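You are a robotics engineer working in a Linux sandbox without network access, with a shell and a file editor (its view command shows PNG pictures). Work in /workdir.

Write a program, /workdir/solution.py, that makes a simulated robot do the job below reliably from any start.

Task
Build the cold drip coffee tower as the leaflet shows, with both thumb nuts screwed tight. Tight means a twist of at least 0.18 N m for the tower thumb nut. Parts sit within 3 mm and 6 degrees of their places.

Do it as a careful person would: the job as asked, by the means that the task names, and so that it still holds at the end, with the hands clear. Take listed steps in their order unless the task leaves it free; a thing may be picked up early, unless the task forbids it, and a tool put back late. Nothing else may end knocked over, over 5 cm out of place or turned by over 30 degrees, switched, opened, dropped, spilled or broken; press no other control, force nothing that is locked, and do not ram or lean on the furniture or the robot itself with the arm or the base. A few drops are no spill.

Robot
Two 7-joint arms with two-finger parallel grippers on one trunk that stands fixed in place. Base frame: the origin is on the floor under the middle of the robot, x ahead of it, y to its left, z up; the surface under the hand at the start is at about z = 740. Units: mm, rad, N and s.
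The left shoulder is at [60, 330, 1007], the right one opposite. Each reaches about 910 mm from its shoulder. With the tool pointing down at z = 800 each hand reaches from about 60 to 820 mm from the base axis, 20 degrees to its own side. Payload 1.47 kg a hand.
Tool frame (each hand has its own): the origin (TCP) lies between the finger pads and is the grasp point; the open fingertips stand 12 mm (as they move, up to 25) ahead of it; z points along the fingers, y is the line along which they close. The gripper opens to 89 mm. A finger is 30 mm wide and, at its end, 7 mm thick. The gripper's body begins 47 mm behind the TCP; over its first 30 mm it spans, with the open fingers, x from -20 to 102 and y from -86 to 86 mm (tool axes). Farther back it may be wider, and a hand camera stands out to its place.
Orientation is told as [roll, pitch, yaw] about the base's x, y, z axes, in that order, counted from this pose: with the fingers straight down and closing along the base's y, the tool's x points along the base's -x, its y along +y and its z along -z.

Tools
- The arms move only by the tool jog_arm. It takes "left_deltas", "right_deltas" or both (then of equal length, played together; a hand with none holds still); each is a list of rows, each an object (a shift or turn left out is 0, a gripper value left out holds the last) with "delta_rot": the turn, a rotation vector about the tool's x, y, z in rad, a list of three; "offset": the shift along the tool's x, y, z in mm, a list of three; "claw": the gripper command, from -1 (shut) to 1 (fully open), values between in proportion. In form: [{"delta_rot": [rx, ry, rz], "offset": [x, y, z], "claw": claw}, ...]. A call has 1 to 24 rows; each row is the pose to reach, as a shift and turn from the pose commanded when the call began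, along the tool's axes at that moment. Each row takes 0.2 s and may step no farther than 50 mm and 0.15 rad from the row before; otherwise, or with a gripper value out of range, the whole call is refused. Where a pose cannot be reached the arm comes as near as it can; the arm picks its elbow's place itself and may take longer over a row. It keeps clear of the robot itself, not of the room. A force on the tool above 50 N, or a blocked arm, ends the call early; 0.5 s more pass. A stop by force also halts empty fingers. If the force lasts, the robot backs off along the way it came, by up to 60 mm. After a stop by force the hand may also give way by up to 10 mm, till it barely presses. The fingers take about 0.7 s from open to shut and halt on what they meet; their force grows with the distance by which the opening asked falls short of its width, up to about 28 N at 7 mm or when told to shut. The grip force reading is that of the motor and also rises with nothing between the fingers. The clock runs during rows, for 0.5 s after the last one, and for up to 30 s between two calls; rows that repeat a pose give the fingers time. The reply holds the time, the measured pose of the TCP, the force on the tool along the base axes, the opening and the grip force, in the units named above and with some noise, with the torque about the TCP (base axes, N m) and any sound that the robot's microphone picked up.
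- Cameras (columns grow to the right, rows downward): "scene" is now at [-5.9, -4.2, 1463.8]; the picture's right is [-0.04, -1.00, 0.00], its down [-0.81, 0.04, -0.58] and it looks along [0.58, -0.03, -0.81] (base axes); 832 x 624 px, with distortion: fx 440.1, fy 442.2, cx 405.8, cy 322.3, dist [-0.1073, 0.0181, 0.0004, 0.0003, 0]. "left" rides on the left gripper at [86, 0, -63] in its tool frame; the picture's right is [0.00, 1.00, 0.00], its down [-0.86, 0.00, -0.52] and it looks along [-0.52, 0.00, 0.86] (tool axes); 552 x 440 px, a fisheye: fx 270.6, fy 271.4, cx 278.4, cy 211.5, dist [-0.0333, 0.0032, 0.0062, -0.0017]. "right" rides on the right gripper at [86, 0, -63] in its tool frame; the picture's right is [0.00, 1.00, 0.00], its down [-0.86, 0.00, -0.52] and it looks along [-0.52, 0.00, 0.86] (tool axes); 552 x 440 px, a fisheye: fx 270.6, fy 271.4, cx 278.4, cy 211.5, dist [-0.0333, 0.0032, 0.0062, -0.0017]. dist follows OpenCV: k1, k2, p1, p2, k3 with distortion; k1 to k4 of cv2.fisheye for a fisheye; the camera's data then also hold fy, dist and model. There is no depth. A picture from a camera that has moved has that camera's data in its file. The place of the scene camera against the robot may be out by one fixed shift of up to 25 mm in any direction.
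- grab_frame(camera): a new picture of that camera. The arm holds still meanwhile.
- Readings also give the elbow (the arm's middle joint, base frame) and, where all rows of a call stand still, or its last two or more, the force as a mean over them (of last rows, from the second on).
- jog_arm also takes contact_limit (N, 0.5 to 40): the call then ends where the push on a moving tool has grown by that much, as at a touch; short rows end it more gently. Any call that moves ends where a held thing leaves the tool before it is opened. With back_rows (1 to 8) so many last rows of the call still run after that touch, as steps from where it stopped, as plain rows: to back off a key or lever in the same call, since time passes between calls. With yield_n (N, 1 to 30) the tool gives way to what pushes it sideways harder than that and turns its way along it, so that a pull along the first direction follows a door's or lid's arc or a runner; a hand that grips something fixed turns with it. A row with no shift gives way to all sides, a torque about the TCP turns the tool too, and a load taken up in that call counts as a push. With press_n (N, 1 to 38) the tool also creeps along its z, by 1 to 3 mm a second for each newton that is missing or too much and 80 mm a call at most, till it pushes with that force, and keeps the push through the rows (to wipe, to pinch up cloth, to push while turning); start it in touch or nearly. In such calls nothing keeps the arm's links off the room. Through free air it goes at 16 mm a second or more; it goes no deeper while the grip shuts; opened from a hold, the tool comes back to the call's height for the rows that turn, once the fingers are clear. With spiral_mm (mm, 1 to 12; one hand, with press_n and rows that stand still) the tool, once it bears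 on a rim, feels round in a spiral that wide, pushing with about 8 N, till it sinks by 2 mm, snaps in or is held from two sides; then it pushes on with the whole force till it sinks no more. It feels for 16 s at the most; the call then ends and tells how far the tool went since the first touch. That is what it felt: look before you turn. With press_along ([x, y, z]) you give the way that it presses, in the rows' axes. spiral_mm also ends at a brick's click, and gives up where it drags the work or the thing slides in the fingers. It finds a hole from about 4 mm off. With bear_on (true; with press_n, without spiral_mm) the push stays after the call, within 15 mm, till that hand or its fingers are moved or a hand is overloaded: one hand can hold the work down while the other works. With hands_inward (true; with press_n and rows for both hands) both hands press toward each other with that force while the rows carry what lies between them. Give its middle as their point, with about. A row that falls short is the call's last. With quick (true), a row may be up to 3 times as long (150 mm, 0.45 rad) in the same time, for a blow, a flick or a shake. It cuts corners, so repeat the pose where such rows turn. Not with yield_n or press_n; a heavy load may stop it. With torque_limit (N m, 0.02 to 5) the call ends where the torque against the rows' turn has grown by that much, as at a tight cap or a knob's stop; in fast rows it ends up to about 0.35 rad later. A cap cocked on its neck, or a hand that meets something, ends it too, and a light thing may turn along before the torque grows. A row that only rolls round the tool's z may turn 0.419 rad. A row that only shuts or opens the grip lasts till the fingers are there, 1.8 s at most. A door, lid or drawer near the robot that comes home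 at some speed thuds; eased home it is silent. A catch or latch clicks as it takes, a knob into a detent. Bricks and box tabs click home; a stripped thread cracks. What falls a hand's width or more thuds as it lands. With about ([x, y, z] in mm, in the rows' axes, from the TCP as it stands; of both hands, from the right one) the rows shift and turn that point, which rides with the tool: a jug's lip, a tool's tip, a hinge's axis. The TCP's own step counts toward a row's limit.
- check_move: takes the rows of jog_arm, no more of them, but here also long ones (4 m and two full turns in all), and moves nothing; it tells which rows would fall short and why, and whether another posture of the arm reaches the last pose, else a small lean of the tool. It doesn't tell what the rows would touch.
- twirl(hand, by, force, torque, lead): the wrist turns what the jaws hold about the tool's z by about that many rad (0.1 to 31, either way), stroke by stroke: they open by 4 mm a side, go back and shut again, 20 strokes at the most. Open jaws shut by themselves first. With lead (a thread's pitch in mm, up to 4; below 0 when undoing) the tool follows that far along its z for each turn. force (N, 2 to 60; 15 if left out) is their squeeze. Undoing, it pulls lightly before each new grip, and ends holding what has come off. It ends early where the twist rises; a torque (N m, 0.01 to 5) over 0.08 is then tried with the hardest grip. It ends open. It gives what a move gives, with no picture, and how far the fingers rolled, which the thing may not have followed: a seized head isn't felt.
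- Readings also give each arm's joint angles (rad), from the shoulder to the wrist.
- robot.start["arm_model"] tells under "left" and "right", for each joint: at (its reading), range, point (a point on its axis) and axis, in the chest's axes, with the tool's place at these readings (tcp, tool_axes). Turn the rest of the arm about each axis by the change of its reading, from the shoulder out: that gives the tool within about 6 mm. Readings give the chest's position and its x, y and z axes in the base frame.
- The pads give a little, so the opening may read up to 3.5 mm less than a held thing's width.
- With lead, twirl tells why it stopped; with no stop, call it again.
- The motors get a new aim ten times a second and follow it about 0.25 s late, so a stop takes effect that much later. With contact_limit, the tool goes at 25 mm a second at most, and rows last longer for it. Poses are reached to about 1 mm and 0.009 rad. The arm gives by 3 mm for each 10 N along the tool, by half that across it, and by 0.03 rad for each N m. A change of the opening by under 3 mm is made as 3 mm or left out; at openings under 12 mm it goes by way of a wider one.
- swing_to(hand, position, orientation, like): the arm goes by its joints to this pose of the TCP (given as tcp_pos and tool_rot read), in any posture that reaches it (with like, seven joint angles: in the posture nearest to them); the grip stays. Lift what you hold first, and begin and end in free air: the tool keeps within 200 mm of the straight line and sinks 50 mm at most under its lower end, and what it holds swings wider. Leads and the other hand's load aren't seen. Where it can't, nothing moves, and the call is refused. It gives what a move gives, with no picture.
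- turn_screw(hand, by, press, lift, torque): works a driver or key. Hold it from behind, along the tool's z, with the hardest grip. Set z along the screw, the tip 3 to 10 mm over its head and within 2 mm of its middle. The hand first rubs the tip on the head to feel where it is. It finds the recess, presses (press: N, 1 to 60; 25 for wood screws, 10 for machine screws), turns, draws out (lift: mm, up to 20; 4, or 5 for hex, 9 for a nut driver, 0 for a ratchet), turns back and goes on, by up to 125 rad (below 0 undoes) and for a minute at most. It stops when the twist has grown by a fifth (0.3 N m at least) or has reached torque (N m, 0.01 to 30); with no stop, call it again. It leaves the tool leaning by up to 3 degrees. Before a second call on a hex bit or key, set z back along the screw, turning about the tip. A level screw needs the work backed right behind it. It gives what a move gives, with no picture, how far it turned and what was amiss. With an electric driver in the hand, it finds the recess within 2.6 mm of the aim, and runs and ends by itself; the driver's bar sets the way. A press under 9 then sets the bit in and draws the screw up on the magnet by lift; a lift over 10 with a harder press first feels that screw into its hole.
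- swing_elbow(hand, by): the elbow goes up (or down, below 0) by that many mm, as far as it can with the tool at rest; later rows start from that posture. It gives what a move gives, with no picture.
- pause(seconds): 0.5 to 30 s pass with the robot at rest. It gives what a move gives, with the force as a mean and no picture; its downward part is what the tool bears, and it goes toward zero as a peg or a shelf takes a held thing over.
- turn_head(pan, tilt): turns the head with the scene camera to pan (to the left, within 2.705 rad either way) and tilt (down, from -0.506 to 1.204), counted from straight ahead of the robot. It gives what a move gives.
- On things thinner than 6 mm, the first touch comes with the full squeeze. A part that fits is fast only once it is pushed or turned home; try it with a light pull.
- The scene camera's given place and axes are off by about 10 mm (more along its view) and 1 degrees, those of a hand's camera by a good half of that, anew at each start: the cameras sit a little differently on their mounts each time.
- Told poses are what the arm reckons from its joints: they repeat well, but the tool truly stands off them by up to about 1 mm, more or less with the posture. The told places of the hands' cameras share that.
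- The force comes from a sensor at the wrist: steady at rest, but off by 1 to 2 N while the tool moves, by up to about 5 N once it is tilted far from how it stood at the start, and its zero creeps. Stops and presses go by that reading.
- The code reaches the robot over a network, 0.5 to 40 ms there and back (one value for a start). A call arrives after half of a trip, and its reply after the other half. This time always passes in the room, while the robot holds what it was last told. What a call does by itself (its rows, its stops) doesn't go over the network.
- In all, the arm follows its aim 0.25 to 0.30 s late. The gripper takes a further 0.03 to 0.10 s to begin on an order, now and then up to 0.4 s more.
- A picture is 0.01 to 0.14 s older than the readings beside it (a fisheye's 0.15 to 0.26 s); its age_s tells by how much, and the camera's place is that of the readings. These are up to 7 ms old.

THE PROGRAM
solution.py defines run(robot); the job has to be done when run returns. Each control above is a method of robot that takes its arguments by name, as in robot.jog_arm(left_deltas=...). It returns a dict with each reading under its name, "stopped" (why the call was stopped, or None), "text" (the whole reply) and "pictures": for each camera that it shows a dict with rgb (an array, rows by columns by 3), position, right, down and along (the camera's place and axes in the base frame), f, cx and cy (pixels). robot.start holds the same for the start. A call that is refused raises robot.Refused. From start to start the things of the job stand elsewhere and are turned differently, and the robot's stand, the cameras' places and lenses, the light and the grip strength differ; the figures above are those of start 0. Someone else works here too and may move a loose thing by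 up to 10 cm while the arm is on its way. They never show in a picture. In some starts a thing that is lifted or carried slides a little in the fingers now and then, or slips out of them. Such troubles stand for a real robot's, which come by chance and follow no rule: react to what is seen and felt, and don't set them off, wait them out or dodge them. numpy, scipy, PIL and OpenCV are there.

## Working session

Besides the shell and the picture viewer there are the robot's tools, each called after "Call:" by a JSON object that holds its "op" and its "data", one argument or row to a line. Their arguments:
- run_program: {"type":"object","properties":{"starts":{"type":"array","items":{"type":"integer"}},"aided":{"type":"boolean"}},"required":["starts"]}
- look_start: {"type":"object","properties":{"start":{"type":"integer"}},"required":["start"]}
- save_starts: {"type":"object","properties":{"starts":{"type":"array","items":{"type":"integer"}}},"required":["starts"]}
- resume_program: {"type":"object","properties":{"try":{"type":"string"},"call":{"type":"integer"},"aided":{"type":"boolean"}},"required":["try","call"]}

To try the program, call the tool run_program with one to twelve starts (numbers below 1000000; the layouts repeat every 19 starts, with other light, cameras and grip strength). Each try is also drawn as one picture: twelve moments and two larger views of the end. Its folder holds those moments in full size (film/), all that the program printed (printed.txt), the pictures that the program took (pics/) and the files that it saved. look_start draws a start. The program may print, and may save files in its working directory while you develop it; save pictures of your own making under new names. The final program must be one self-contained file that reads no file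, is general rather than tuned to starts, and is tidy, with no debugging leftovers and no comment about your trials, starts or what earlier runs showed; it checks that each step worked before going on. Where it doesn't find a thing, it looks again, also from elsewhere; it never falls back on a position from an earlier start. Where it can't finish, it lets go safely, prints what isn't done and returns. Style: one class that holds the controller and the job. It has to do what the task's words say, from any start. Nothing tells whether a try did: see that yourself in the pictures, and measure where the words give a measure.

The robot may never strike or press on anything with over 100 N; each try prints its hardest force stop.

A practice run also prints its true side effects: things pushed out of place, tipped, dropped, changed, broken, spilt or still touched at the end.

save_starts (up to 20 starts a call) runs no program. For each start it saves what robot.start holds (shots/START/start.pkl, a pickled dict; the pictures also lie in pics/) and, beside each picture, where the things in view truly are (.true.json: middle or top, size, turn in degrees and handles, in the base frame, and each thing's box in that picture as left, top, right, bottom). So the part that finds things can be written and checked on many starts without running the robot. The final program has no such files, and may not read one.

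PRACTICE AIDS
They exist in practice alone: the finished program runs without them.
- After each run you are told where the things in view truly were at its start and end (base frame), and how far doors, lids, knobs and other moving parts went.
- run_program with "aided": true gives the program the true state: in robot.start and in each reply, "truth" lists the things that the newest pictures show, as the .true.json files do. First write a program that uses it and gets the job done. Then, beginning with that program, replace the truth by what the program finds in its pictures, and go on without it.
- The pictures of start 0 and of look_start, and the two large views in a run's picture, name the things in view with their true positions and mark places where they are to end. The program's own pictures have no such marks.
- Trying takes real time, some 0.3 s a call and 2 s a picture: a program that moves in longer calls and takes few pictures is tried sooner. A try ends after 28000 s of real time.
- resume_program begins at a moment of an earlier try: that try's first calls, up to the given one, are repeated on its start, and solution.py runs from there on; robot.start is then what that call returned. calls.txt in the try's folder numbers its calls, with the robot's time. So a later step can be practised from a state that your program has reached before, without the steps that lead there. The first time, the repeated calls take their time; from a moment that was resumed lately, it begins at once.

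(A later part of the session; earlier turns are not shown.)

```bash
cd /workdir && cat src/55_track.py src/40_arm.py
```

```text
    # ------------------------------------------------------------------ keeping track

    def sweep(self, hand, shift):
        """Pictures of the table from those survey poses that a hand gets to."""
        views = []
        for pose in SURVEY:
            for extra in (0, 45):
                end = self.raised(self.sided(hand, np.add(pose, shift)), extra)
                path = self.route(hand, self.pose(hand), end, self.width(hand), self.obstacles(hand))
                if path:
                    self.go(hand, path)
                    views.append(self.look(hand))
                    break
        self.park(hand)
        return views

    def survey(self, seat=None, first=0):
        """Looks over the table, from new places each time, until it is known where every part is."""
        views = []
        for shift in np.roll(SURVEY_SHIFTS, -first, 0):
            for hand in SIDE:
                new = self.sweep(hand, shift)
                if not self.mount[hand].any():
                    self.calibrate(hand, new)
                views += new
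            if not self.mapped:
                self.clutter = None
            if self.tower:
                self.find_tower(views)
            for thing in self.loose():
                if self.measure(thing, views, 2.0, (3, 2)) < 0.85 * thing.score - 0.05:
                    self.things.remove(thing)
            known = list(self.things)
            self.find(views)
            if seat and sum(thing.kind == seat.kind for thing in known) < SHAPES[seat.kind].count:
                seat = self.unless_filled(seat, views, [thing for thing in self.loose(seat.kind) if thing not in known])
            self.tower = self.tower or self.known("base")
            error = np.median([self.lowest(thing) - self.table for thing in self.loose() + self.tower[:1]] or [0])
            self.table += error * (abs(error) > 4 and not self.mapped)
            for thing in self.loose() + self.tower[:1]:
                self.settle(thing)
            complete = self.tower and not any(self.missing(kind) for kind, _, _ in STEPS)
            if complete:
                break
        if not self.tower:
            raise Trouble("the base was not found")
        if not self.mapped:
            self.map_clutter(views)
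            self.mapped = bool(complete)

    def unless_filled(self, seat, views, finds):
        """Gives a seat back, unless its lost part is more likely in it than where the finds have it; then that is recorded."""
        seat = self.seat(seat.kind, seat.foot, seat.along)
        scores = [thing.score * (np.linalg.norm(thing.p - seat.p) > 12) for thing in finds] + [0] * self.missing(seat.kind)
        if self.sits(seat, views) < max(min(scores), SEATED):
            return seat
        if not self.missing(seat.kind):
            self.things.remove(finds[np.argmin(scores)])
        self.record(seat)
        return None

    def settle(self, thing):
        """Rids a measured pose of small errors, by laying the thing flat on what bears it."""
        middle, axis = self.middle(thing), thing.R[:, 2]
        if abs(axis[2]) < 0.05 and thing.kind != "nozzle":
            axis = axis * [1, 1, 0]
        elif np.hypot(*axis[:2]) < (0.03 if self.parting(thing, self.others(thing)) < 3 else 0.14):
            axis = axis * UP
        thing.R = self.least_turn(thing.R[:, 2], axis) @ thing.R
        thing.p += middle - self.middle(thing)
        floor = self.floor(self.middle(thing)[None], thing)[0] if thing.solids[0, 6] else self.table
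        if abs(self.lowest(thing) - floor) < 4:
            thing.p[2] += floor - self.lowest(thing)

    def fit_tower(self, views, shift):
        """Fits the tower as a whole to the views, keeping its heights. Gives its edges' support."""
        others, heights = self.loose(), [thing.p[2] for thing in self.tower]
        self.fit(self.tower, views, [1e-4, 1e-4, 0.01 * shift, shift, shift, 0.3], (6, 4, 3, 2), others)
        for thing, height in zip(self.tower, heights):
            thing.p[2] = height
        return self.support(self.tower, views, others)[0]

    def find_tower(self, views):
        """Follows the tower to where the views show it."""
        base = self.tower[0]
        if self.fit_tower(self.best_views(base, views, 7), 3.0) > 0.36:
            return
        guesses = self.flat_guesses("base", views) + [self.thing("base", base.p, base.R)]
        self.things.remove(base)
        best = max(guesses, key=lambda guess: self.measure(guess, views, 4.0, (4, 3, 2)))
        self.things.append(base)
        turn = (self.yaw(best) - self.yaw(base) + np.pi / 2) % np.pi - np.pi / 2
        for thing, moved in zip(self.tower, self.shifted(self.tower, best.p, self.yaw(base) + turn)):
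            thing.p, thing.R = moved.p, moved.R
        self.fit_tower(self.best_views(base, views, 7), 3.0)

    def confirm(self, part, view):
        """Measures a part from close by, also searching a little way around where it should be."""
        shifts, moved = np.mgrid[-12:13, -12:13, :1].reshape(3, -1).T, self.copy(part)
        moved.p += shifts[self.edge_scores(part, shifts, [view]).argmax()]
        score, moved.score = self.measure(part, [view], 4.0, (8, 5, 3, 2)), self.measure(moved, [view], 2.0, (4, 3, 2))
        if moved.score > max(score + 0.1, 0.35):
            part.p, part.R = moved.p, moved.R
        elif score < 0.27:
            self.refute(part)
            raise Trouble(f"the {part.kind} is no longer where it was")
        self.settle(part)

    def check_around(self, part, view):
        """Makes sure that the things near a part, as far as the view shows them, have not been moved."""
        for thing in self.loose():
            if np.linalg.norm(thing.p - part.p) < 260 and thing not in self.doubted:
                others, trial = self.others(thing), self.copy(thing)
                self.fit([trial], [view], [1e-4, 1e-4, 0.01, 1.5, 1.5, 0.5], (4, 3, 2), others)
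                score, count = self.support([trial], [view], others)
                if score < 0.25 and count > 0.5 * len(self.outline(thing, view.eye, 4.0)[0]):
                    self.doubted.append(thing)
                    raise Trouble(f"the {thing.kind} is no longer where it was")

    def gauge(self, view, faith=1.0):
        """Measures how the load sits in the fingers. With less faith it is sooner taken to have slid or turned."""
        pose = self.pose(self.load.hand)
        tool, part, others, view.carried = self.axes(pose), self.load.thing, self.tower, []
        shifts = np.mgrid[-14:15, :1, -14:15].reshape(3, -1).T @ tool.T
        slid = []
        for angle in np.linspace(-0.4, 0.4, 17):
            turn, grip = self.turn(tool[:, 1] * angle), pose[:3] + 15 * tool[:, 2]
            trial = self.thing(part.kind, turn @ (part.p - grip) + grip, turn @ part.R)
            scores = self.edge_scores(trial, shifts, [view])
            trial.p, trial.score = trial.p + shifts[scores.argmax()], scores.max()
            slid.append(trial)
        kept, slid = self.copy(part), max(slid, key=lambda trial: trial.score)
        self.fit([kept], [view], [0.004, 0.004, 0.004, 1.0, 0.5, 0.7], (4, 3, 2, 1.5), others, tool)
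        self.fit([slid], [view], [0.004, 0.04, 0.004, 1.0, 0.5, 1.0], (4, 3, 2, 1.5), others, tool)
        kept.score, slid.score = self.support([kept], [view], others)[0], self.support([slid], [view], others)[0]
        change = np.linalg.norm(self.middle(slid) - self.middle(kept)) + 40 * np.linalg.norm(slid.R[:, 2] - kept.R[:, 2])
        best = slid if slid.score - kept.score > faith * (0.1 if kept.score < 0.3 else 0.08 + 0.02 * change) else kept
        if best.score < 0.25:
            raise Trouble(f"the {part.kind} does not sit in the fingers as it should")
        part.p, part.R, view.carried = best.p, best.R, [best]
        self.hold(part)

    def hold(self, part):
        """Notes how the load sits in the tool, from where it is known to be."""
        pose = self.pose(self.load.hand)
        self.load.p, self.load.R = (part.p - pose[:3]) @ self.axes(pose), self.axes(pose).T @ part.R

    def sight(self, seat, views):
        """Measures where a seat is, on the tower as a whole and then on the thing that takes the part."""
        if self.fit_tower(views, 3.0) < 0.25:
            raise Trouble("the tower is no longer where it was")
        holder, height = seat.holder, seat.holder.p[2]
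        self.fit([holder], views, [1e-4, 1e-4, 1e-4 if holder.solids[0, 6] else 0.01, 0.8, 0.8, 0.3], (3, 2, 1.5), self.others(holder))
        holder.p[2] = height
        seat.p[:2], seat.R = (holder.p + seat.along * holder.R[:, 0])[:2], self.tower[0].R

    def sits(self, seat, views):
        """How well the views support a part at its final place in a seat."""
        home = np.r_[seat.p[:2], self.table + seat.foot]
        part = self.thing(seat.kind, home, seat.R)
        views = self.best_views(part, views, 7)
        self.fit([part], views, [0.02, 0.02, 0.01, 1.5, 1.5, 1.5], (5, 3, 2), self.tower)
        return self.support([part], views, self.tower)[0] * (np.linalg.norm(part.p - home) < 3.0 and part.R[2, 2] > np.cos(0.1))

    def record(self, seat):
        """Enters the part of a seat as built in."""
        part = self.thing(seat.kind, np.r_[seat.p[:2], self.table + seat.foot], seat.R)
        self.things.append(part)
        self.tower.append(part)

    # ------------------------------------------------------------------ poses and joints

    @staticmethod
    def axes(poses):
        """Tool axes of poses. The camera looks toward yaw, and a positive tilt leans the fingers that way too."""
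        return Rotation.from_euler("ZXY", np.asarray(poses)[..., [3, 5, 4]] * [1, 1, -1]).as_matrix() @ TOOL_DOWN

    def bearing(self, hand, points):
        offset = points[..., :2] - self.arms[hand].points[0, :2]
        return np.arctan2(offset[..., 1], offset[..., 0])

    def pose_of(self, hand, p, R):
        """Poses from places and axes, with the yaw counted so that turning between two of them avoids the wrist's stop."""
        yaw, roll, pitch = Rotation.from_matrix(R @ TOOL_DOWN).as_euler("ZXY").T
        yaw = self.bearing(hand, p) + (yaw - self.bearing(hand, p)) % (2 * np.pi)
        return np.concatenate([p, np.stack([yaw, -pitch, roll], -1)], -1)

    def pose(self, hand):
        """The measured pose of a hand."""
        R = Rotation.from_euler("xyz", self.reading[hand + "_tool_rot"]).as_matrix() @ TOOL_DOWN
        return self.pose_of(hand, np.array(self.reading[hand + "_tcp_pos"], float), R)

    def sided(self, hand, pose):
        """A pose given for the left hand and above the table, for this hand."""
        x, y, z, yaw, tilt, roll = pose
        return np.array([x, y * SIDE[hand], self.table + z, np.pi + (yaw - np.pi) * SIDE[hand], tilt, roll])

    @staticmethod
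    def raised(poses, by):
        return poses + np.multiply.outer(by, [0, 0, 1, 0, 0, 0])

    @staticmethod
    def between(path, step, angle):
        """Poses along straight lines through the poses of a path, without its first."""
        poses = []
        for a, b in zip(path, path[1:]):
            count = max(1, int(np.ceil(max(np.linalg.norm((b - a)[:3]) / step, np.linalg.norm((b - a)[3:]) / angle))))
            poses += [a + (b - a) * (i + 1) / count for i in range(count)]
        return np.array(poses)

    @staticmethod
    def arm_model(model, chest):
        axes = np.array(model["axis"], float)
        return Record(at=np.array(model["at"]), limits=np.array(model["range"]).T, points=np.add(model["point"], chest),
                      axes=axes / np.linalg.norm(axes, axis=1, keepdims=True), tcp=np.add(model["tcp"], chest),
                      R=Rotation.from_matrix(np.transpose(model["tool_axes"])).as_matrix())

    def forward(self, hand, joints):
        """For rows of joint angles the tool's place and axes, and the places and axes of the joints."""
        arm, points, axes = self.arms[hand], [], []
        R, shift = np.tile(np.eye(3), (len(joints), 1, 1)), np.zeros((len(joints), 3))
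        for point, axis, angles in zip(arm.points, arm.axes, (joints - arm.at).T):
            points.append(R @ point + shift)
            axes.append(R @ axis)
            R = R @ self.turn(np.outer(angles, axis))
            shift = points[-1] - R @ point
        return R @ arm.tcp + shift, R @ arm.R, np.stack(points, 1), np.stack(axes, 1)

    def inverse(self, hand, poses):
        """Joint angles for poses, with the elbow up, and whether they reach these poses."""
        arm, wanted = self.arms[hand], self.axes(poses)
        joints = np.tile([0, 0.3, 0, 1.7, 0, 1.1, 0], (len(poses), 1))
        joints[:, 0] = self.bearing(hand, poses) * arm.axes[0, 2]
        for i in range(32):
            p, R, points, axes = self.forward(hand, joints)
            error = np.c_[(poses[:, :3] - p) / 300, Rotation.from_matrix(wanted @ R.transpose(0, 2, 1)).as_rotvec()]
            jacobian = np.concatenate([np.cross(axes, p[:, None] - points) / 300, axes], 2)
            drift = -joints * [0, 0, 0.5, 0, 0.1, 0, 0] * (i < 24)
            rest = error - (drift[:, None] @ jacobian)[:, 0]
            step = drift + (jacobian @ np.linalg.solve(jacobian.transpose(0, 2, 1) @ jacobian + 1e-3 * np.eye(6), rest[..., None]))[..., 0]
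            joints += step * 0.4 / np.maximum(np.abs(step).max(1, keepdims=True), 0.4)
            joints[:, 6] = (joints[:, 6] + np.pi) % (2 * np.pi) - np.pi
            joints[:, :6] = np.clip(joints[:, :6], arm.limits[0, :6] + 0.08, arm.limits[1, :6] - 0.08)
        return joints, np.linalg.norm(error, axis=1) < 0.003

    def strain(self, hand, poses, bodies):
        """How awkward poses are for an arm; infinite where its wrist could flip over or its links come near the bodies."""
        joints, reached = self.inverse(hand, poses)
        points = self.forward(hand, joints)[2]
        elbow, wrist, flange = points[:, 3], points[:, 5], poses[:, :3] - 200 * self.axes(poses)[:, :, 2]
        links = np.stack([elbow + (wrist - elbow) * share for share in (0.4, 0.6, 0.8, 1)] + [(wrist + flange) / 2], 1)
        stretch = np.linalg.norm(wrist - self.arms[hand].points[1], axis=1)
        bent = (joints[:, 5] > 0.25) & (np.abs(joints[:, 4]) < 1.75) & (np.abs(joints[:, 6]) < 2.9)
        fine = reached & bent & (self.gap(links, bodies, 80.0).min(1) > 62) & (stretch < LONGEST_STRETCH)
        strain = (np.maximum(np.abs(joints[:, 6]) - 1.5, 0) ** 2 / 2 + np.maximum(0.5 - joints[:, 5], 0) * 2
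                  + np.abs(joints[:, 4]) * 0.3 + np.abs(joints[:, 2]) + np.maximum(stretch - LONGEST_STRETCH + 20, 0) / 25)
        return np.where(fine, strain, np.inf)

    # ------------------------------------------------------------------ room to move

    def gap(self, points, bodies, beyond):
        """Distance of points from the bodies, the table, the clutter and the walls that may stand beside the table."""
        gap = np.minimum(self.distance(points, bodies, beyond), points[..., 2] - self.table)
        if self.top is not None:
            for edge in self.top[np.abs(self.top[:, 1]) > 0.95]:
                gap = np.minimum(gap, 95 - points[..., :2] @ edge[:2] - edge[2])
        if self.clutter is not None:
            index = (points - CLUTTER_LOW - self.table * UP).reshape(-1, 3).T / CLUTTER_STEP
            gap = np.minimum(gap, ndimage.map_coordinates(self.clutter, index, order=1, mode="nearest").reshape(gap.shape) - 3)
        return gap

    def room(self, poses, opening, bodies, load=None):
        """For each pose the room to spare around the fingertips and the load, the fingers, and the rest of the hand."""
        opening = round(opening)
        if opening not in self.skins:
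            solids = self.gripper(opening)
            self.skins[opening] = np.vstack([self.skin(solids[:9], 9.0), self.skin(solids[9:], 6.0)])
        points = self.skins[opening]
        zone = np.digitize(self.fingertip(opening) - points[:, 2], [11, 48])
        if load is not None:
            carried = self.skin(load.thing.solids, 9.0) @ load.R.T + load.p
            points, zone = np.vstack([points, carried]), np.r_[zone, np.zeros(len(carried))]
        gap = self.gap(points @ self.axes(poses).transpose(0, 2, 1) + poses[:, None, :3], bodies, 20.0)
        return np.stack([gap[:, zone == i].min(1) - margin for i, margin in enumerate((1.2, 3.0, 4.0))], 1)

    def obstacles(self, hand, but=None):
        """The known things and the other hand, as it stands when parked."""
        park = self.sided(self.other(hand), PARK)
        parked = Record(solids=np.array([box(-70, 120, -95, 95, -420, 20)]), p=park[:3], R=self.axes(park))
        return self.others(but) + [parked]

    @staticmethod
    def other(hand):
        return "right" if hand == "left" else "left"

    def route(self, hand, start, end, opening, bodies, load=None, ceiling=np.inf):
        """The lowest free way between two poses as the list of its corners, without the start; or None."""
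        def lifted(pose, height, pull):
            bearing = self.bearing(hand, pose)
            return np.r_[pose[:2] - pull * np.array([np.cos(bearing), np.sin(bearing)]), max(height, pose[2]), pose[3:]]

        def leg_free(near, far):
            """Straight over an end of the way there may be little room, but there has to be more off to its side."""
            poses = self.between([near, far], 10, 1)
            aside = np.linalg.norm((poses - near)[:, :2], axis=1)
            return (self.room(poses, opening, bodies, load).min(1) > np.minimum(aside / 2 - 1, 12)).all()

        heights = [0] + [h for h in self.table + np.arange(130, 411, 35) if min(start[2], end[2]) < h <= ceiling]
        for pulls, height in itertools.product(((0, 0), (0, 70), (70, 0), (70, 70), (150, 150)), heights):
            path = [start, lifted(start, height, pulls[0]), lifted(end, height, pulls[1]), end]
            across = np.vstack([path[1], self.between(path[1:3], 20, 0.14)])
            if (self.room(across, opening, bodies, load).min() > 12 and leg_free(start, path[1]) and leg_free(end, path[2])
                    and np.isfinite(self.strain(hand, self.between(path, 40, 0.3)[1:], bodies)).all()):
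                return [b for a, b in zip(path, path[1:]) if np.abs(a - b).max() > 1e-6] or [end]
        return None

    # ------------------------------------------------------------------ moving

    def rows(self, origin, poses):
        R = self.axes(origin)
        turns = Rotation.from_matrix(R.T @ self.axes(poses)).as_rotvec()
        return [{"offset": offset.tolist(), "delta_rot": turn.tolist()} for offset, turn in zip((poses[:, :3] - origin[:3]) @ R, turns)]

    def can_follow(self, hand, path):
        """Asks the robot whether the arm would get through the corners of a path from where it is."""
        start = self.pose(hand)
        try:
            reply = self.robot.check_move(**{hand + "_deltas": self.rows(start, self.between([start] + path, 1000, 1.0))})
        except self.robot.Refused:
            return False
        return "would fall short" not in reply["text"]

    def note(self, reply):
        """Takes a reply's readings over, and moves what is held along with the tool."""
        self.reading = reply
        if self.load is not None:
            pose = self.pose(self.load.hand)
            self.load.thing.p, self.load.thing.R = pose[:3] + self.axes(pose) @ self.load.p, self.axes(pose) @ self.load.R

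    def width(self, hand):
        return self.reading[hand + "_grip_width"]

    def go(self, hand, path, step=40.0, touch=None):
        """Moves a hand through the corners of a path. With touch it stops at that force, and tells whether it did."""
        origin, poses = self.pose(hand), []
        for leg in zip([origin] + path, path):
            leg = np.array(leg)
            leg[0, 3] += 2 * np.pi * np.trunc((leg[1, 3] - leg[0, 3]) / 6.1)
            poses += list(self.between(leg, step, 0.13)) + [leg[1]]
        for chunk in np.array_split(poses, -(-len(poses) // 24)):
            self.note(self.robot.jog_arm(**{hand + "_deltas": self.rows(origin, chunk)}, **({"contact_limit": touch} if touch else {})))
            if self.load is not None and not self.holds():
                raise Trouble(f"the {self.load.thing.kind} slipped out of the fingers")
            if self.reading["stopped"]:
                if touch:
                    return True
                raise Trouble(f"a move was stopped: {self.reading['stopped']}")
            origin, reached = chunk[-1], self.pose(hand)
            if np.linalg.norm((reached - origin)[:3]) > 10 or Rotation.from_matrix(self.axes(reached).T @ self.axes(origin)).magnitude() > 0.08:
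                raise Trouble(f"the {hand} arm fell short of a pose")
        return False

    def lift(self, hand, by, step=25.0, touch=None):
        return self.go(hand, [self.raised(self.pose(hand), by)], step, touch)

    def set_fingers(self, hand, opening):
        row = {"claw": min(2 * opening / FULLY_OPEN - 1, 1.0)}
        self.note(self.robot.jog_arm(**{hand + "_deltas": [row, row]}))

    def holds(self):
        """Whether the fingers still stand at the width of their load."""
        return -4.0 < self.width(self.load.hand) - self.load.width < 2.5

    def way(self, hand, end):
        """The corners of a free way on which a hand can take its load to a pose."""
        path = self.route(hand, self.pose(hand), end, self.width(hand), self.obstacles(hand), self.load)
        if path is None:
            raise Trouble(f"there is no free way for the {hand} hand")
        return path

    def low_way(self, hand, end):
        """Like way, but with the load kept low until it is near the end, so that it would not fall far."""
        here, bodies = self.pose(hand), self.obstacles(hand)
        length = np.linalg.norm((end - here)[:2])
        for height, near in itertools.product(self.table + np.arange(95, 411, 35), (130, 180)):
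            turn = end + (here - end) * near / max(length, near)
            turn[2] = max(height, here[2])
            if (length > near + 30 and turn[2] < end[2] - 30 and self.room(
                    self.raised(turn, np.arange(0, end[2] - turn[2], 20)), self.width(hand), bodies, self.load).min() > 15):
                first = self.route(hand, here, turn, self.width(hand), bodies, self.load, height)
                second = first and self.route(hand, turn, end, self.width(hand), bodies, self.load)
                if second:
                    return first + second
        return self.way(hand, end)

    def swing(self, hand, pose):
        """Takes an arm to a pose in free air by its joints, into the posture that the planning assumes."""
        angles = Rotation.from_matrix(self.axes(pose) @ TOOL_DOWN).as_euler("xyz")
        joints = self.inverse(hand, pose[None])[0][0]
        self.note(self.robot.swing_to(hand=hand, position=pose[:3].tolist(), orientation=angles.tolist(), like=joints.tolist()))

    def park(self, hand):
        park = self.sided(hand, PARK)
        if np.abs(self.pose(hand) - park).max() > 3:
            self.go(hand, self.way(hand, park))
            self.swing(hand, park)

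    def look(self, hand):
        view = self.view(hand, self.robot.grab_frame(camera=hand)["pictures"][hand], self.width(hand))
        view.carried = [self.copy(self.load.thing)] if self.load else []
        return view
```

```bash
cd /workdir && cat src/10_geom.py src/20_camera.py src/30_fit.py
```

```text
    # ------------------------------------------------------------------ solids

    @staticmethod
    def turn(vector):
        return Rotation.from_rotvec(vector).as_matrix()

    @classmethod
    def least_turn(cls, a, b):
        """The least turn that takes the direction a to the direction b."""
        axis = np.cross(a, b)
        return cls.turn(axis * np.arctan2(np.linalg.norm(axis), np.dot(a, b)) / (np.linalg.norm(axis) + 1e-12))

    @staticmethod
    def thing(kind, p, R):
        return Record(kind=kind, solids=SHAPES[kind].solids, p=np.array(p, float), R=np.array(R, float), score=0.0,
                      sided=kind not in REVERSIBLE)

    @classmethod
    def copy(cls, thing):
        return cls.thing(thing.kind, thing.p, thing.R)

    @classmethod
    def flipped(cls, thing):
        """A copy of a thing, turned end over end in its place."""
        return cls.thing(thing.kind, 2 * cls.middle(thing) - thing.p, thing.R * [-1, 1, -1])

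    @classmethod
    def flip(cls, thing):
        flipped = cls.flipped(thing)
        thing.p, thing.R = flipped.p, flipped.R

    @staticmethod
    def yaw(thing):
        return np.arctan2(thing.R[1, 0], thing.R[0, 0])

    @staticmethod
    def tilt(thing):
        """How many degrees a thing is from upright."""
        return np.degrees(np.arccos(np.clip(thing.R[2, 2], -1, 1)))

    @staticmethod
    def middle(thing):
        return thing.p + thing.R[:, 2] * SHAPES[thing.kind].height / 2

    @staticmethod
    def fingertip(opening):
        """How far the fingertips stand ahead of the TCP."""
        return np.sqrt(55 ** 2 - (opening / 2 - 8.1) ** 2) - 29.2

    @classmethod
    def gripper(cls, opening):
        """The hand as boxes in the tool frame."""
        tip, gap = cls.fingertip(opening), opening / 2
        solids = [box(-24, 33, -53, 53, -80, -47), box(-34, 37, -52, 52, -150, -80), box(-40, 40, -42, 52, -200, -150),
                  box(-58, -34, -17, 17, -121, -83), box(75, 111, -14, 14, -99, -66)]
        solids += [box(x, x + 10, -7, 7, z - 18, z) for x, z in zip((37, 47, 57, 67), (-108, -102, -95, -89))]
        for s in (-1, 1):
            solids += [box(-15, 15, s * gap, s * (gap + 7), tip - 10, tip),
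                       box(-15, 15, s * gap, s * (gap + 13), tip - 44, tip - 10),
                       box(-16, 16, s * min(gap, 16 + 0.3 * gap), s * (gap + 19), -47, tip - 43),
                       box(-8, 8, s * (gap + 10), s * (gap + 32), tip - 70, tip - 54),
                       box(-8, 8, s * (gap + 10), s * (gap + 48), tip - 95, tip - 68)]
        return np.array(solids)

    @staticmethod
    def gather(bodies):
        """Centres, axes, half sizes and roundness of all solids of these bodies, in the base frame."""
        if not bodies:
            return np.zeros((0, 3)), np.zeros((0, 3, 3)), np.zeros((0, 3)), np.zeros(0, bool)
        solids = np.vstack([b.solids for b in bodies])
        return (np.vstack([b.solids[:, :3] @ b.R.T + b.p for b in bodies]),
                np.vstack([np.broadcast_to(b.R, (len(b.solids), 3, 3)) for b in bodies]), solids[:, 3:6], solids[:, 6] > 0)

    @classmethod
    def distance(cls, points, bodies, beyond=60.0):
        """Signed distance of points from the nearest of the bodies, capped at beyond."""
        flat = points.reshape(-1, 3)
        best = np.full(len(flat), beyond)
        low, high = flat.min(0), flat.max(0)
        for centre, axes, half, is_round in zip(*cls.gather(bodies)):
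            extent = np.abs(axes) @ half + beyond
            if (centre + extent < low).any() or (centre - extent > high).any():
                continue
            near = np.flatnonzero((np.abs(flat - centre) < extent).all(1))
            q = np.abs((flat[near] - centre) @ axes)
            q = np.c_[np.hypot(q[:, 0], q[:, 1]), q[:, 2]] - half[1:] if is_round else q - half
            best[near] = np.minimum(best[near], np.linalg.norm(np.maximum(q, 0), axis=1) + np.minimum(q.max(1), 0))
        return best.reshape(points.shape[:-1])

    @classmethod
    def hidden(cls, eye, points, bodies, grow):
        """Which points lie behind one of the bodies, each grown by that much, as seen from the eye."""
        centre, axes, half, is_round = cls.gather(bodies)
        if not len(points) or not len(centre):
            return np.zeros(len(points), bool)
        ray = points.mean(0) - eye
        along = np.clip((centre - eye) @ ray / (ray @ ray), 0, 1)
        spread = np.linalg.norm(points - points.mean(0), axis=1).max() + abs(grow)
        near = np.linalg.norm(eye + along[:, None] * ray - centre, axis=1) < np.linalg.norm(half, axis=1) + spread
        axes, half, is_round = axes[near], half[near, None] + grow, is_round[near, None]
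        o = (eye - centre[near])[:, None] @ axes
        d = (points - eye) @ axes + 1e-9
        first, second = (-half - o) / d, (half - o) / d
        enter, leave = np.minimum(first, second).max(2), np.maximum(first, second).min(2)
        a, b = (d[..., :2] ** 2).sum(2), (o * d)[..., :2].sum(2)
        root = np.sqrt(np.maximum(b * b - a * ((o[..., :2] ** 2).sum(2) - half[..., 0] ** 2), 0))
        enter = np.where(is_round, np.maximum(enter, (-b - root) / a), enter)
        leave = np.where(is_round, np.minimum(leave, (-b + root) / a), leave)
        return ((enter < leave) & (enter < 1) & (leave > 0)).any(0)

    @classmethod
    def skin(cls, solids, step):
        """Points about that far apart on the surfaces of solids."""
        points = []
        for *centre, hx, hy, hz, is_round in solids:
            x, y, z = (np.linspace(-h, h, int(np.ceil(2 * h / step)) + 1) for h in (hx, hy, hz))
            if is_round:
                angle = np.linspace(0, 2 * np.pi, max(8, int(2 * np.pi * hx / step)), endpoint=False)
                grid = np.array([(hx * np.cos(a), hx * np.sin(a), h) for a in angle for h in z])
            else:
                grid = np.array(list(itertools.product(x, y, z)))
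                grid = grid[np.isclose(np.abs(grid), [hx, hy, hz]).any(1)]
            points.append(grid + centre)
        points = np.vstack(points)
        return points[cls.distance(points, [Record(solids=solids, p=np.zeros(3), R=np.eye(3))]) > -1]

    @classmethod
    def outline(cls, thing, eye, step):
        """Points and tangents along those edges and flanks of a thing that it shows to the eye."""
        local = thing.R.T @ (eye - thing.p)
        lines, rims = [], list(SHAPES[thing.kind].holes)
        for *centre, hx, hy, hz, is_round in thing.solids:
            centre, half = np.array(centre), np.array([hx, hy, hz])
            if is_round:
                if hx > 4:
                    rims += [(centre[0], centre[2] + s * hz, hx) for s in (-1, 1)]
                x, y = local[:2] - centre[:2]
                if np.hypot(x, y) > 1.2 * hx:
                    for a in np.arctan2(y, x) + np.array([-1, 1]) * np.arccos(hx / np.hypot(x, y)):
                        lines.append((centre + [hx * np.cos(a), hx * np.sin(a), 0], UP, hz))
            else:
                for axis, s, t in itertools.product(range(3), (-1, 1), (-1, 1)):
                    lines.append((centre + half * np.roll([0, s, t], axis), np.eye(3)[axis], half[axis]))
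        points, tangents = [], []
        for centre, direction, half in lines:
            n = max(1, int(2 * half / step))
            points.append(centre + np.outer((np.arange(n) + 0.5) / n * 2 - 1, direction) * max(half - 1.5, 0))
            tangents.append(np.tile(direction, (n, 1)))
        for x, z, radius in rims:
            a = np.linspace(0, 2 * np.pi, max(12, int(2 * np.pi * radius / step)), endpoint=False)
            points.append(np.c_[x + radius * np.cos(a), radius * np.sin(a), np.full(len(a), z)])
            tangents.append(np.c_[-np.sin(a), np.cos(a), 0 * a])
        points, tangents = np.vstack(points) @ thing.R.T + thing.p, np.vstack(tangents) @ thing.R.T
        shown = ~cls.hidden(eye, points, [thing], -0.2)
        return points[shown], tangents[shown]

    # ------------------------------------------------------------------ cameras

    def view(self, hand, picture, opening):
        """A hand camera's picture with all that is needed to measure in it."""
        told = Rotation.from_matrix([picture["right"], picture["down"], picture["along"]]).as_matrix()
        tool = told.T @ CAMERA_AXES
        fingers = Record(solids=self.gripper(opening)[[0] + list(range(9, 19))], R=tool,
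                         p=np.array(picture["position"]) - tool @ CAMERA_PLACE)
        view = Record(hand=hand, opening=opening, rgb=np.asarray(picture["rgb"], np.uint8), told=told, fingers=fingers,
                      told_eye=np.array(picture["position"], float), dist=picture["dist"], colours=None, carried=[],
                      focal=np.array([picture["f"], picture["fy"]]), centre=np.array([picture["cx"], picture["cy"]]))
        view.smooth = cv2.GaussianBlur(view.rgb.astype(np.float32), (0, 0), 0.6)
        view.grain = self.edge_field(cv2.GaussianBlur(np.log(view.smooth + 30) @ CONTRAST, (0, 0), 0.7), 3.0)
        self.aim(view, self.mount[hand])
        return view

    def aim(self, view, mount):
        """Sets the camera's true place and axes: the told ones, corrected by how it sits on its mount."""
        view.eye = view.told_eye + view.told.T @ mount[3:]
        view.axes = self.turn(mount[:3]) @ view.told

    @staticmethod
    def lens(view, angle):
        k, a = view.dist, angle * angle
        return 1 + a * (k[0] + a * (k[1] + a * (k[2] + a * k[3])))

    def project(self, view, points):
        local = (points - view.eye.astype(points.dtype)) @ view.axes.T.astype(points.dtype)
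        radius = np.hypot(local[..., 0], local[..., 1]) + 1e-6
        angle = np.minimum(np.arctan2(radius, local[..., 2]), 1.4)
        return local[..., :2] * (angle * self.lens(view, angle) / radius)[..., None] * view.focal + view.centre

    def rays(self, view, pixels):
        """Unit directions through pixels, in the camera's axes."""
        flat = (pixels - view.centre) / view.focal
        angle = radius = np.linalg.norm(flat, axis=-1, keepdims=True) + 1e-9
        for _ in range(6):
            angle = radius / self.lens(view, angle)
        return np.concatenate([flat * np.sin(angle) / radius, np.cos(angle)], -1)

    @staticmethod
    def sample(image, pixels):
        """The image's values at pixels given as rows by columns by two; zero outside it."""
        pixels = pixels.astype(np.float32)
        if image.ndim == 2 or image.shape[2] <= 4:
            return cv2.remap(image, pixels, None, cv2.INTER_LINEAR)
        return np.dstack([cv2.remap(image[..., i:i + 4], pixels, None, cv2.INTER_LINEAR) for i in range(0, image.shape[2], 4)])

    @staticmethod
    def in_picture(view, pixels):
        size = np.array(view.rgb.shape[1::-1])
        return (pixels > 5).all(-1) & (pixels < size - 6).all(-1) & (np.linalg.norm(pixels - size / 2, axis=-1) < 0.485 * size[0])

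    def free_pixels(self, view):
        """One where the picture shows the room, zero where it shows the hand or nothing."""
        rows, columns = view.rgb.shape[:2]
        pixels = np.stack(np.meshgrid(np.arange(1.5, columns, 4), np.arange(1.5, rows, 4)), -1)
        far = view.eye + 400 * self.rays(view, pixels).reshape(-1, 3) @ view.axes
        free = self.in_picture(view, pixels) & ~self.hidden(view.eye, far, [view.fingers], 4.0).reshape(pixels.shape[:2])
        return cv2.resize(free.astype(np.float32), (columns, rows), interpolation=cv2.INTER_NEAREST)

    @staticmethod
    def edge_field(image, faint):
        """Edge direction as a doubled angle's cosine and sine, fading to zero on edges weaker than faint."""
        gx, gy = (cv2.Sobel(image, cv2.CV_32F, *order, scale=1 / 8) for order in ((1, 0), (0, 1)))
        xx, yy, xy = (gx * gx).sum(2), (gy * gy).sum(2), (gx * gy).sum(2)
        return np.dstack([xx - yy, 2 * xy]) / (xx + yy + faint ** 2)[..., None]

    def colours(self, view):
        """For each pixel the chance of each named colour, and a last channel for the pixel being usable, in 255ths."""
        if view.colours is None:
            log = np.log(view.smooth + 8)
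            tone = np.dstack([log[..., 0] - log[..., 1], log[..., 1] - log[..., 2], log[..., 1]])
            free = self.free_pixels(view)
            x, y = np.meshgrid(np.arange(320, 760, 4.0), np.arange(-560, 460, 4.0))
            pixels = self.project(view, np.dstack([x, y, np.full_like(x, self.table)]))
            top = self.sample(tone, pixels)[self.sample(free, pixels) > 0.99]
            warm = top[(top[:, 0] > 0.03) & (top[:, 0] < 0.3) & (top[:, 1] > 0.13) & (top[:, 1] < 0.6)]
            tone -= np.median(warm if len(warm) > 100 else tone[free > 0], axis=0)
            chances = np.zeros(tone.shape[:2] + (len(COLOURS),), np.float32)
            for i, stretches in enumerate(COLOURS.values()):
                for start, end, spread in np.float32(stretches):
                    span, offset = (end - start) / spread, (tone - start) / spread
                    offset -= np.clip(offset @ span / (span @ span), 0, 1)[..., None] * span
                    weight = 1 / (spread.prod() * (1 + np.linalg.norm(span) / 2.5))
                    chances[..., i] += weight * (1 + (offset ** 2).sum(2) / 8) ** -5.5
            chances *= (free / (chances.sum(2) + 0.3))[..., None]
            view.colours = np.uint8(255 * np.dstack([chances, free]) + 0.5)
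        return view.colours

    def normals(self, view, points, tangents):
        """The pixels of edge points and the unit normals of the edge there."""
        pixels = self.project(view, points)
        along = self.project(view, points + 0.1 * tangents) - pixels
        return pixels, along[:, ::-1] * [1, -1] / (np.linalg.norm(along, axis=1, keepdims=True) + 1e-9)

    def find_edges(self, image, pixels, normals, reach):
        """How far along its normal each pixel has an edge, and how much that edge is to be trusted."""
        steps = np.arange(-reach - 1, reach + 1.01, 0.5)
        line = pixels[:, None] + steps[:, None] * normals[:, None]
        beside = (normals[:, ::-1] * [1, -1])[:, None]
        profile = sum(self.sample(image, line + s * beside) for s in (-1, 0, 1)) / 3
        slope = np.linalg.norm(profile[:, 2:] - profile[:, :-2], axis=2)
        before, here, after, steps = slope[:, :-2], slope[:, 1:-1], slope[:, 2:], steps[2:-2]
        merit = ((here >= before) & (here > after)) * here / (here + 12) * np.exp(-0.5 * (steps / reach) ** 2)
        pick = np.arange(len(pixels)), merit.argmax(1)
        before, here, after = before[pick], here[pick], after[pick]
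        offset = steps[pick[1]] + np.clip(0.25 * (before - after) / np.minimum(before - 2 * here + after, -1e-6), -0.25, 0.25)
        return offset, (merit[pick] > 0) * here ** 2 / (here ** 2 + 6.0 ** 2)

    def calibrate(self, hand, views):
        """Finds how a camera sits on its mount from features that its views share and from the open fingertips."""
        sift, found = cv2.SIFT_create(1500, contrastThreshold=0.015), []
        for view in views:
            rows, columns = np.indices(view.rgb.shape[:2])
            mask = self.in_picture(view, np.dstack([columns, rows])) & ((rows < 225) | ((rows < 330) & (abs(columns - view.centre[0]) < 75)))
            keys, marks = sift.detectAndCompute(cv2.cvtColor(view.rgb, cv2.COLOR_RGB2GRAY), mask.astype(np.uint8))
            found.append((self.rays(view, np.array([key.pt for key in keys]) - 0.25), marks))
        pairs = [(i, j, found[i][0][a.queryIdx], found[j][0][a.trainIdx])
                 for i, j in itertools.combinations(range(len(views)), 2)
                 for a, b in cv2.BFMatcher().knnMatch(found[i][1], found[j][1], k=2) if a.distance < 0.75 * b.distance]
        first, second, ray_a, ray_b = map(np.array, zip(*pairs))
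        told_eyes, told = np.array([v.told_eye for v in views]), np.array([v.told for v in views])

        def mismatch(mount):
            eyes, axes = told_eyes + mount[3:] @ told, self.turn(mount[:3]) @ told
            a, b = (ray_a[:, None] @ axes[first])[:, 0], (ray_b[:, None] @ axes[second])[:, 0]
            between = eyes[second] - eyes[first]
            scale = np.sqrt((np.cross(a, between) ** 2 + np.cross(b, between) ** 2).sum(1))
            return np.r_[(np.cross(a, b) * between).sum(1) / scale * views[0].focal[0], mount[:3] / 0.03, mount[3:] / 15]

        view = views[0]
        still = Record(smooth=np.median([v.smooth for v in views], axis=0), grain=np.mean([v.grain for v in views], axis=0))
        points, tangents = self.finger_edges(view, pads=True)
        shifts = np.mgrid[-14:15, -14:15, -26:27:2].reshape(3, -1).T
        pixels = self.project(view, np.float32(points - (shifts @ view.told)[:, None]))
        mount = np.r_[0, 0, 0, shifts[self.alignment(still, pixels, self.normals(view, points, tangents)[1]).sum(1).argmax()]]
        points, tangents = self.finger_edges(view, pads=False)
        for reach, scale in ((4, 2.0), (4, 1.0), (3, 0.5), (2, 0.5)):
            self.aim(view, mount)
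            pixels, normals = self.normals(view, points, tangents)
            offset, trust = self.find_edges(still.smooth, pixels, normals, reach)

            def errors(trial):
                self.aim(view, trial)
                miss = trust * (((self.project(view, points) - pixels) * normals).sum(1) - offset)
                return np.r_[mismatch(trial), np.tile(miss / (reach / 2), 12)]

            mount = least_squares(errors, mount, loss="cauchy", f_scale=scale, x_scale=[0.003] * 3 + [1] * 3).x
        self.mount[hand] = mount
        for view in views:
            self.aim(view, mount)
        eyes, axes = np.array([v.eye for v in views]), np.array([v.axes for v in views])
        a, b, between = (ray_a[:, None] @ axes[first])[:, 0], (ray_b[:, None] @ axes[second])[:, 0], eyes[second] - eyes[first]
        across = np.cross(a, b)
        depth = (np.cross(between, b) * across).sum(1) / ((across ** 2).sum(1) + 1e-9)
        self.features = np.vstack([self.features, (eyes[first] + a * depth[:, None])[np.abs(mismatch(mount)[:-6]) < 1.5]])

    def finger_edges(self, view, pads):
        """Points and tangents along the outer edge and the end of each finger, and with pads also around its pad."""
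        tip, gap = self.fingertip(view.opening), view.opening / 2
        edges = []
        for s in (-1, 1):
            edges += [((15, s * (gap + 7.6), tip - z), (0, 0, 1)) for z in np.linspace(2, 8, 7)]
            edges += [((15, s * (gap + y), tip - 1.8), (0, 1, 0)) for y in np.linspace(3, 6, 7)]
            edges += [((x, s * gap, tip - 1.8), (1, 0, 0)) for x in np.linspace(-11, 11, 7 * pads)]
            edges += [((-15, s * gap, tip - z), (0, 0, 1)) for z in np.linspace(6, 30, 7 * pads)]
        points, tangents = np.array(edges).transpose(1, 0, 2) @ view.fingers.R.T
        return points + view.fingers.p, tangents

    # ------------------------------------------------------------------ measuring things

    def seen_edges(self, view, things, others, step):
        """Those outline points of things that the picture should show, with their pixels and normals."""
        points, tangents = map(np.vstack, zip(*[self.outline(thing, view.eye, step) for thing in things]))
        keep = self.in_picture(view, self.project(view, points))
        keep[keep] = ~self.hidden(view.eye, points[keep], [view.fingers] + view.carried, 1.0)
        keep[keep] = ~self.hidden(view.eye, points[keep], list(others) + (things if len(things) > 1 else []), -0.3)
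        return (points[keep], *self.normals(view, points[keep], tangents[keep]))

    def best_views(self, thing, views, count):
        """The views that show a thing largest and nearest their middle."""
        def worth(view):
            local = view.axes @ (self.middle(thing) - view.eye)
            pixel = self.project(view, self.middle(thing)[None])
            clear = self.in_picture(view, pixel)[0] and not self.hidden(view.eye, self.middle(thing)[None], [view.fingers], 0.0)[0]
            return clear * (0.5 + local[2] / np.linalg.norm(local)) / np.linalg.norm(local)
        return [view for view in sorted(views, key=worth, reverse=True)[:count] if worth(view) > 0 or len(views) == 1]

    def alignment(self, view, pixels, normals):
        """From one where the picture's edges at rows of pixels have these normals, to minus one where they run across."""
        x, y = normals.T
        return (self.sample(view.grain, pixels) * np.c_[x * x - y * y, 2 * x * y]).sum(2)

    def support(self, things, views, others=()):
        """How well edges in the pictures follow the outlines of things, from zero to one, and on how many points."""
        agreement = []
        for view in views:
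            points, pixels, normals = self.seen_edges(view, things, others, 4.0)
            if len(points):
                offset, trust = self.find_edges(view.smooth, pixels, normals, 2)
                agreement.append(trust * np.exp(-offset ** 2 / 0.8) * (1 + self.alignment(view, pixels[None], normals)[0]) / 2)
        count = sum(map(len, agreement))
        return (np.concatenate(agreement).mean() if count else 0.0), count

    def fit(self, things, views, spread, reaches, others=(), frame=np.eye(3)):
        """Moves things as one body until their outlines lie on edges of the pictures.

        spread: how far they are likely to be off, as a turn and a shift along the axes of frame.
        reaches: how many pixels away edges are looked for in each round.
        """
        total, stiffness = np.zeros(6), np.diag(1 / np.square(spread))
        for reach in reaches:
            pivot, slopes, offsets, trusts = self.middle(things[0]), [], [], []
            for view in views:
                points, pixels, normals = self.seen_edges(view, things, others, 3.0 if reach < 3 else 5.0)
                if len(points):
                    offset, trust = self.find_edges(view.smooth, pixels, normals, reach)
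                    push = np.stack([((self.project(view, points + 0.1 * axis) - pixels) * normals).sum(1) / 0.1 for axis in frame.T], 1)
                    slopes.append(np.c_[np.cross((points - pivot) @ frame, push), push])
                    offsets.append(offset)
                    trusts.append(trust)
            if not slopes:
                return
            slopes, offsets, trusts, step = np.vstack(slopes), np.concatenate(offsets), np.concatenate(trusts), np.zeros(6)
            for scale in np.array([1.0, 0.5, 0.3, 0.3]) * reach:
                weighted = slopes.T * trusts / (1 + ((offsets - slopes @ step) / scale) ** 2) / scale ** 2 / 4
                step = np.linalg.solve(weighted @ slopes + stiffness, weighted @ offsets - stiffness @ total)
            total += step
            turn = self.turn(frame @ step[:3])
            for thing in things:
                thing.p, thing.R = turn @ (thing.p - pivot) + pivot + frame @ step[3:], turn @ thing.R
```

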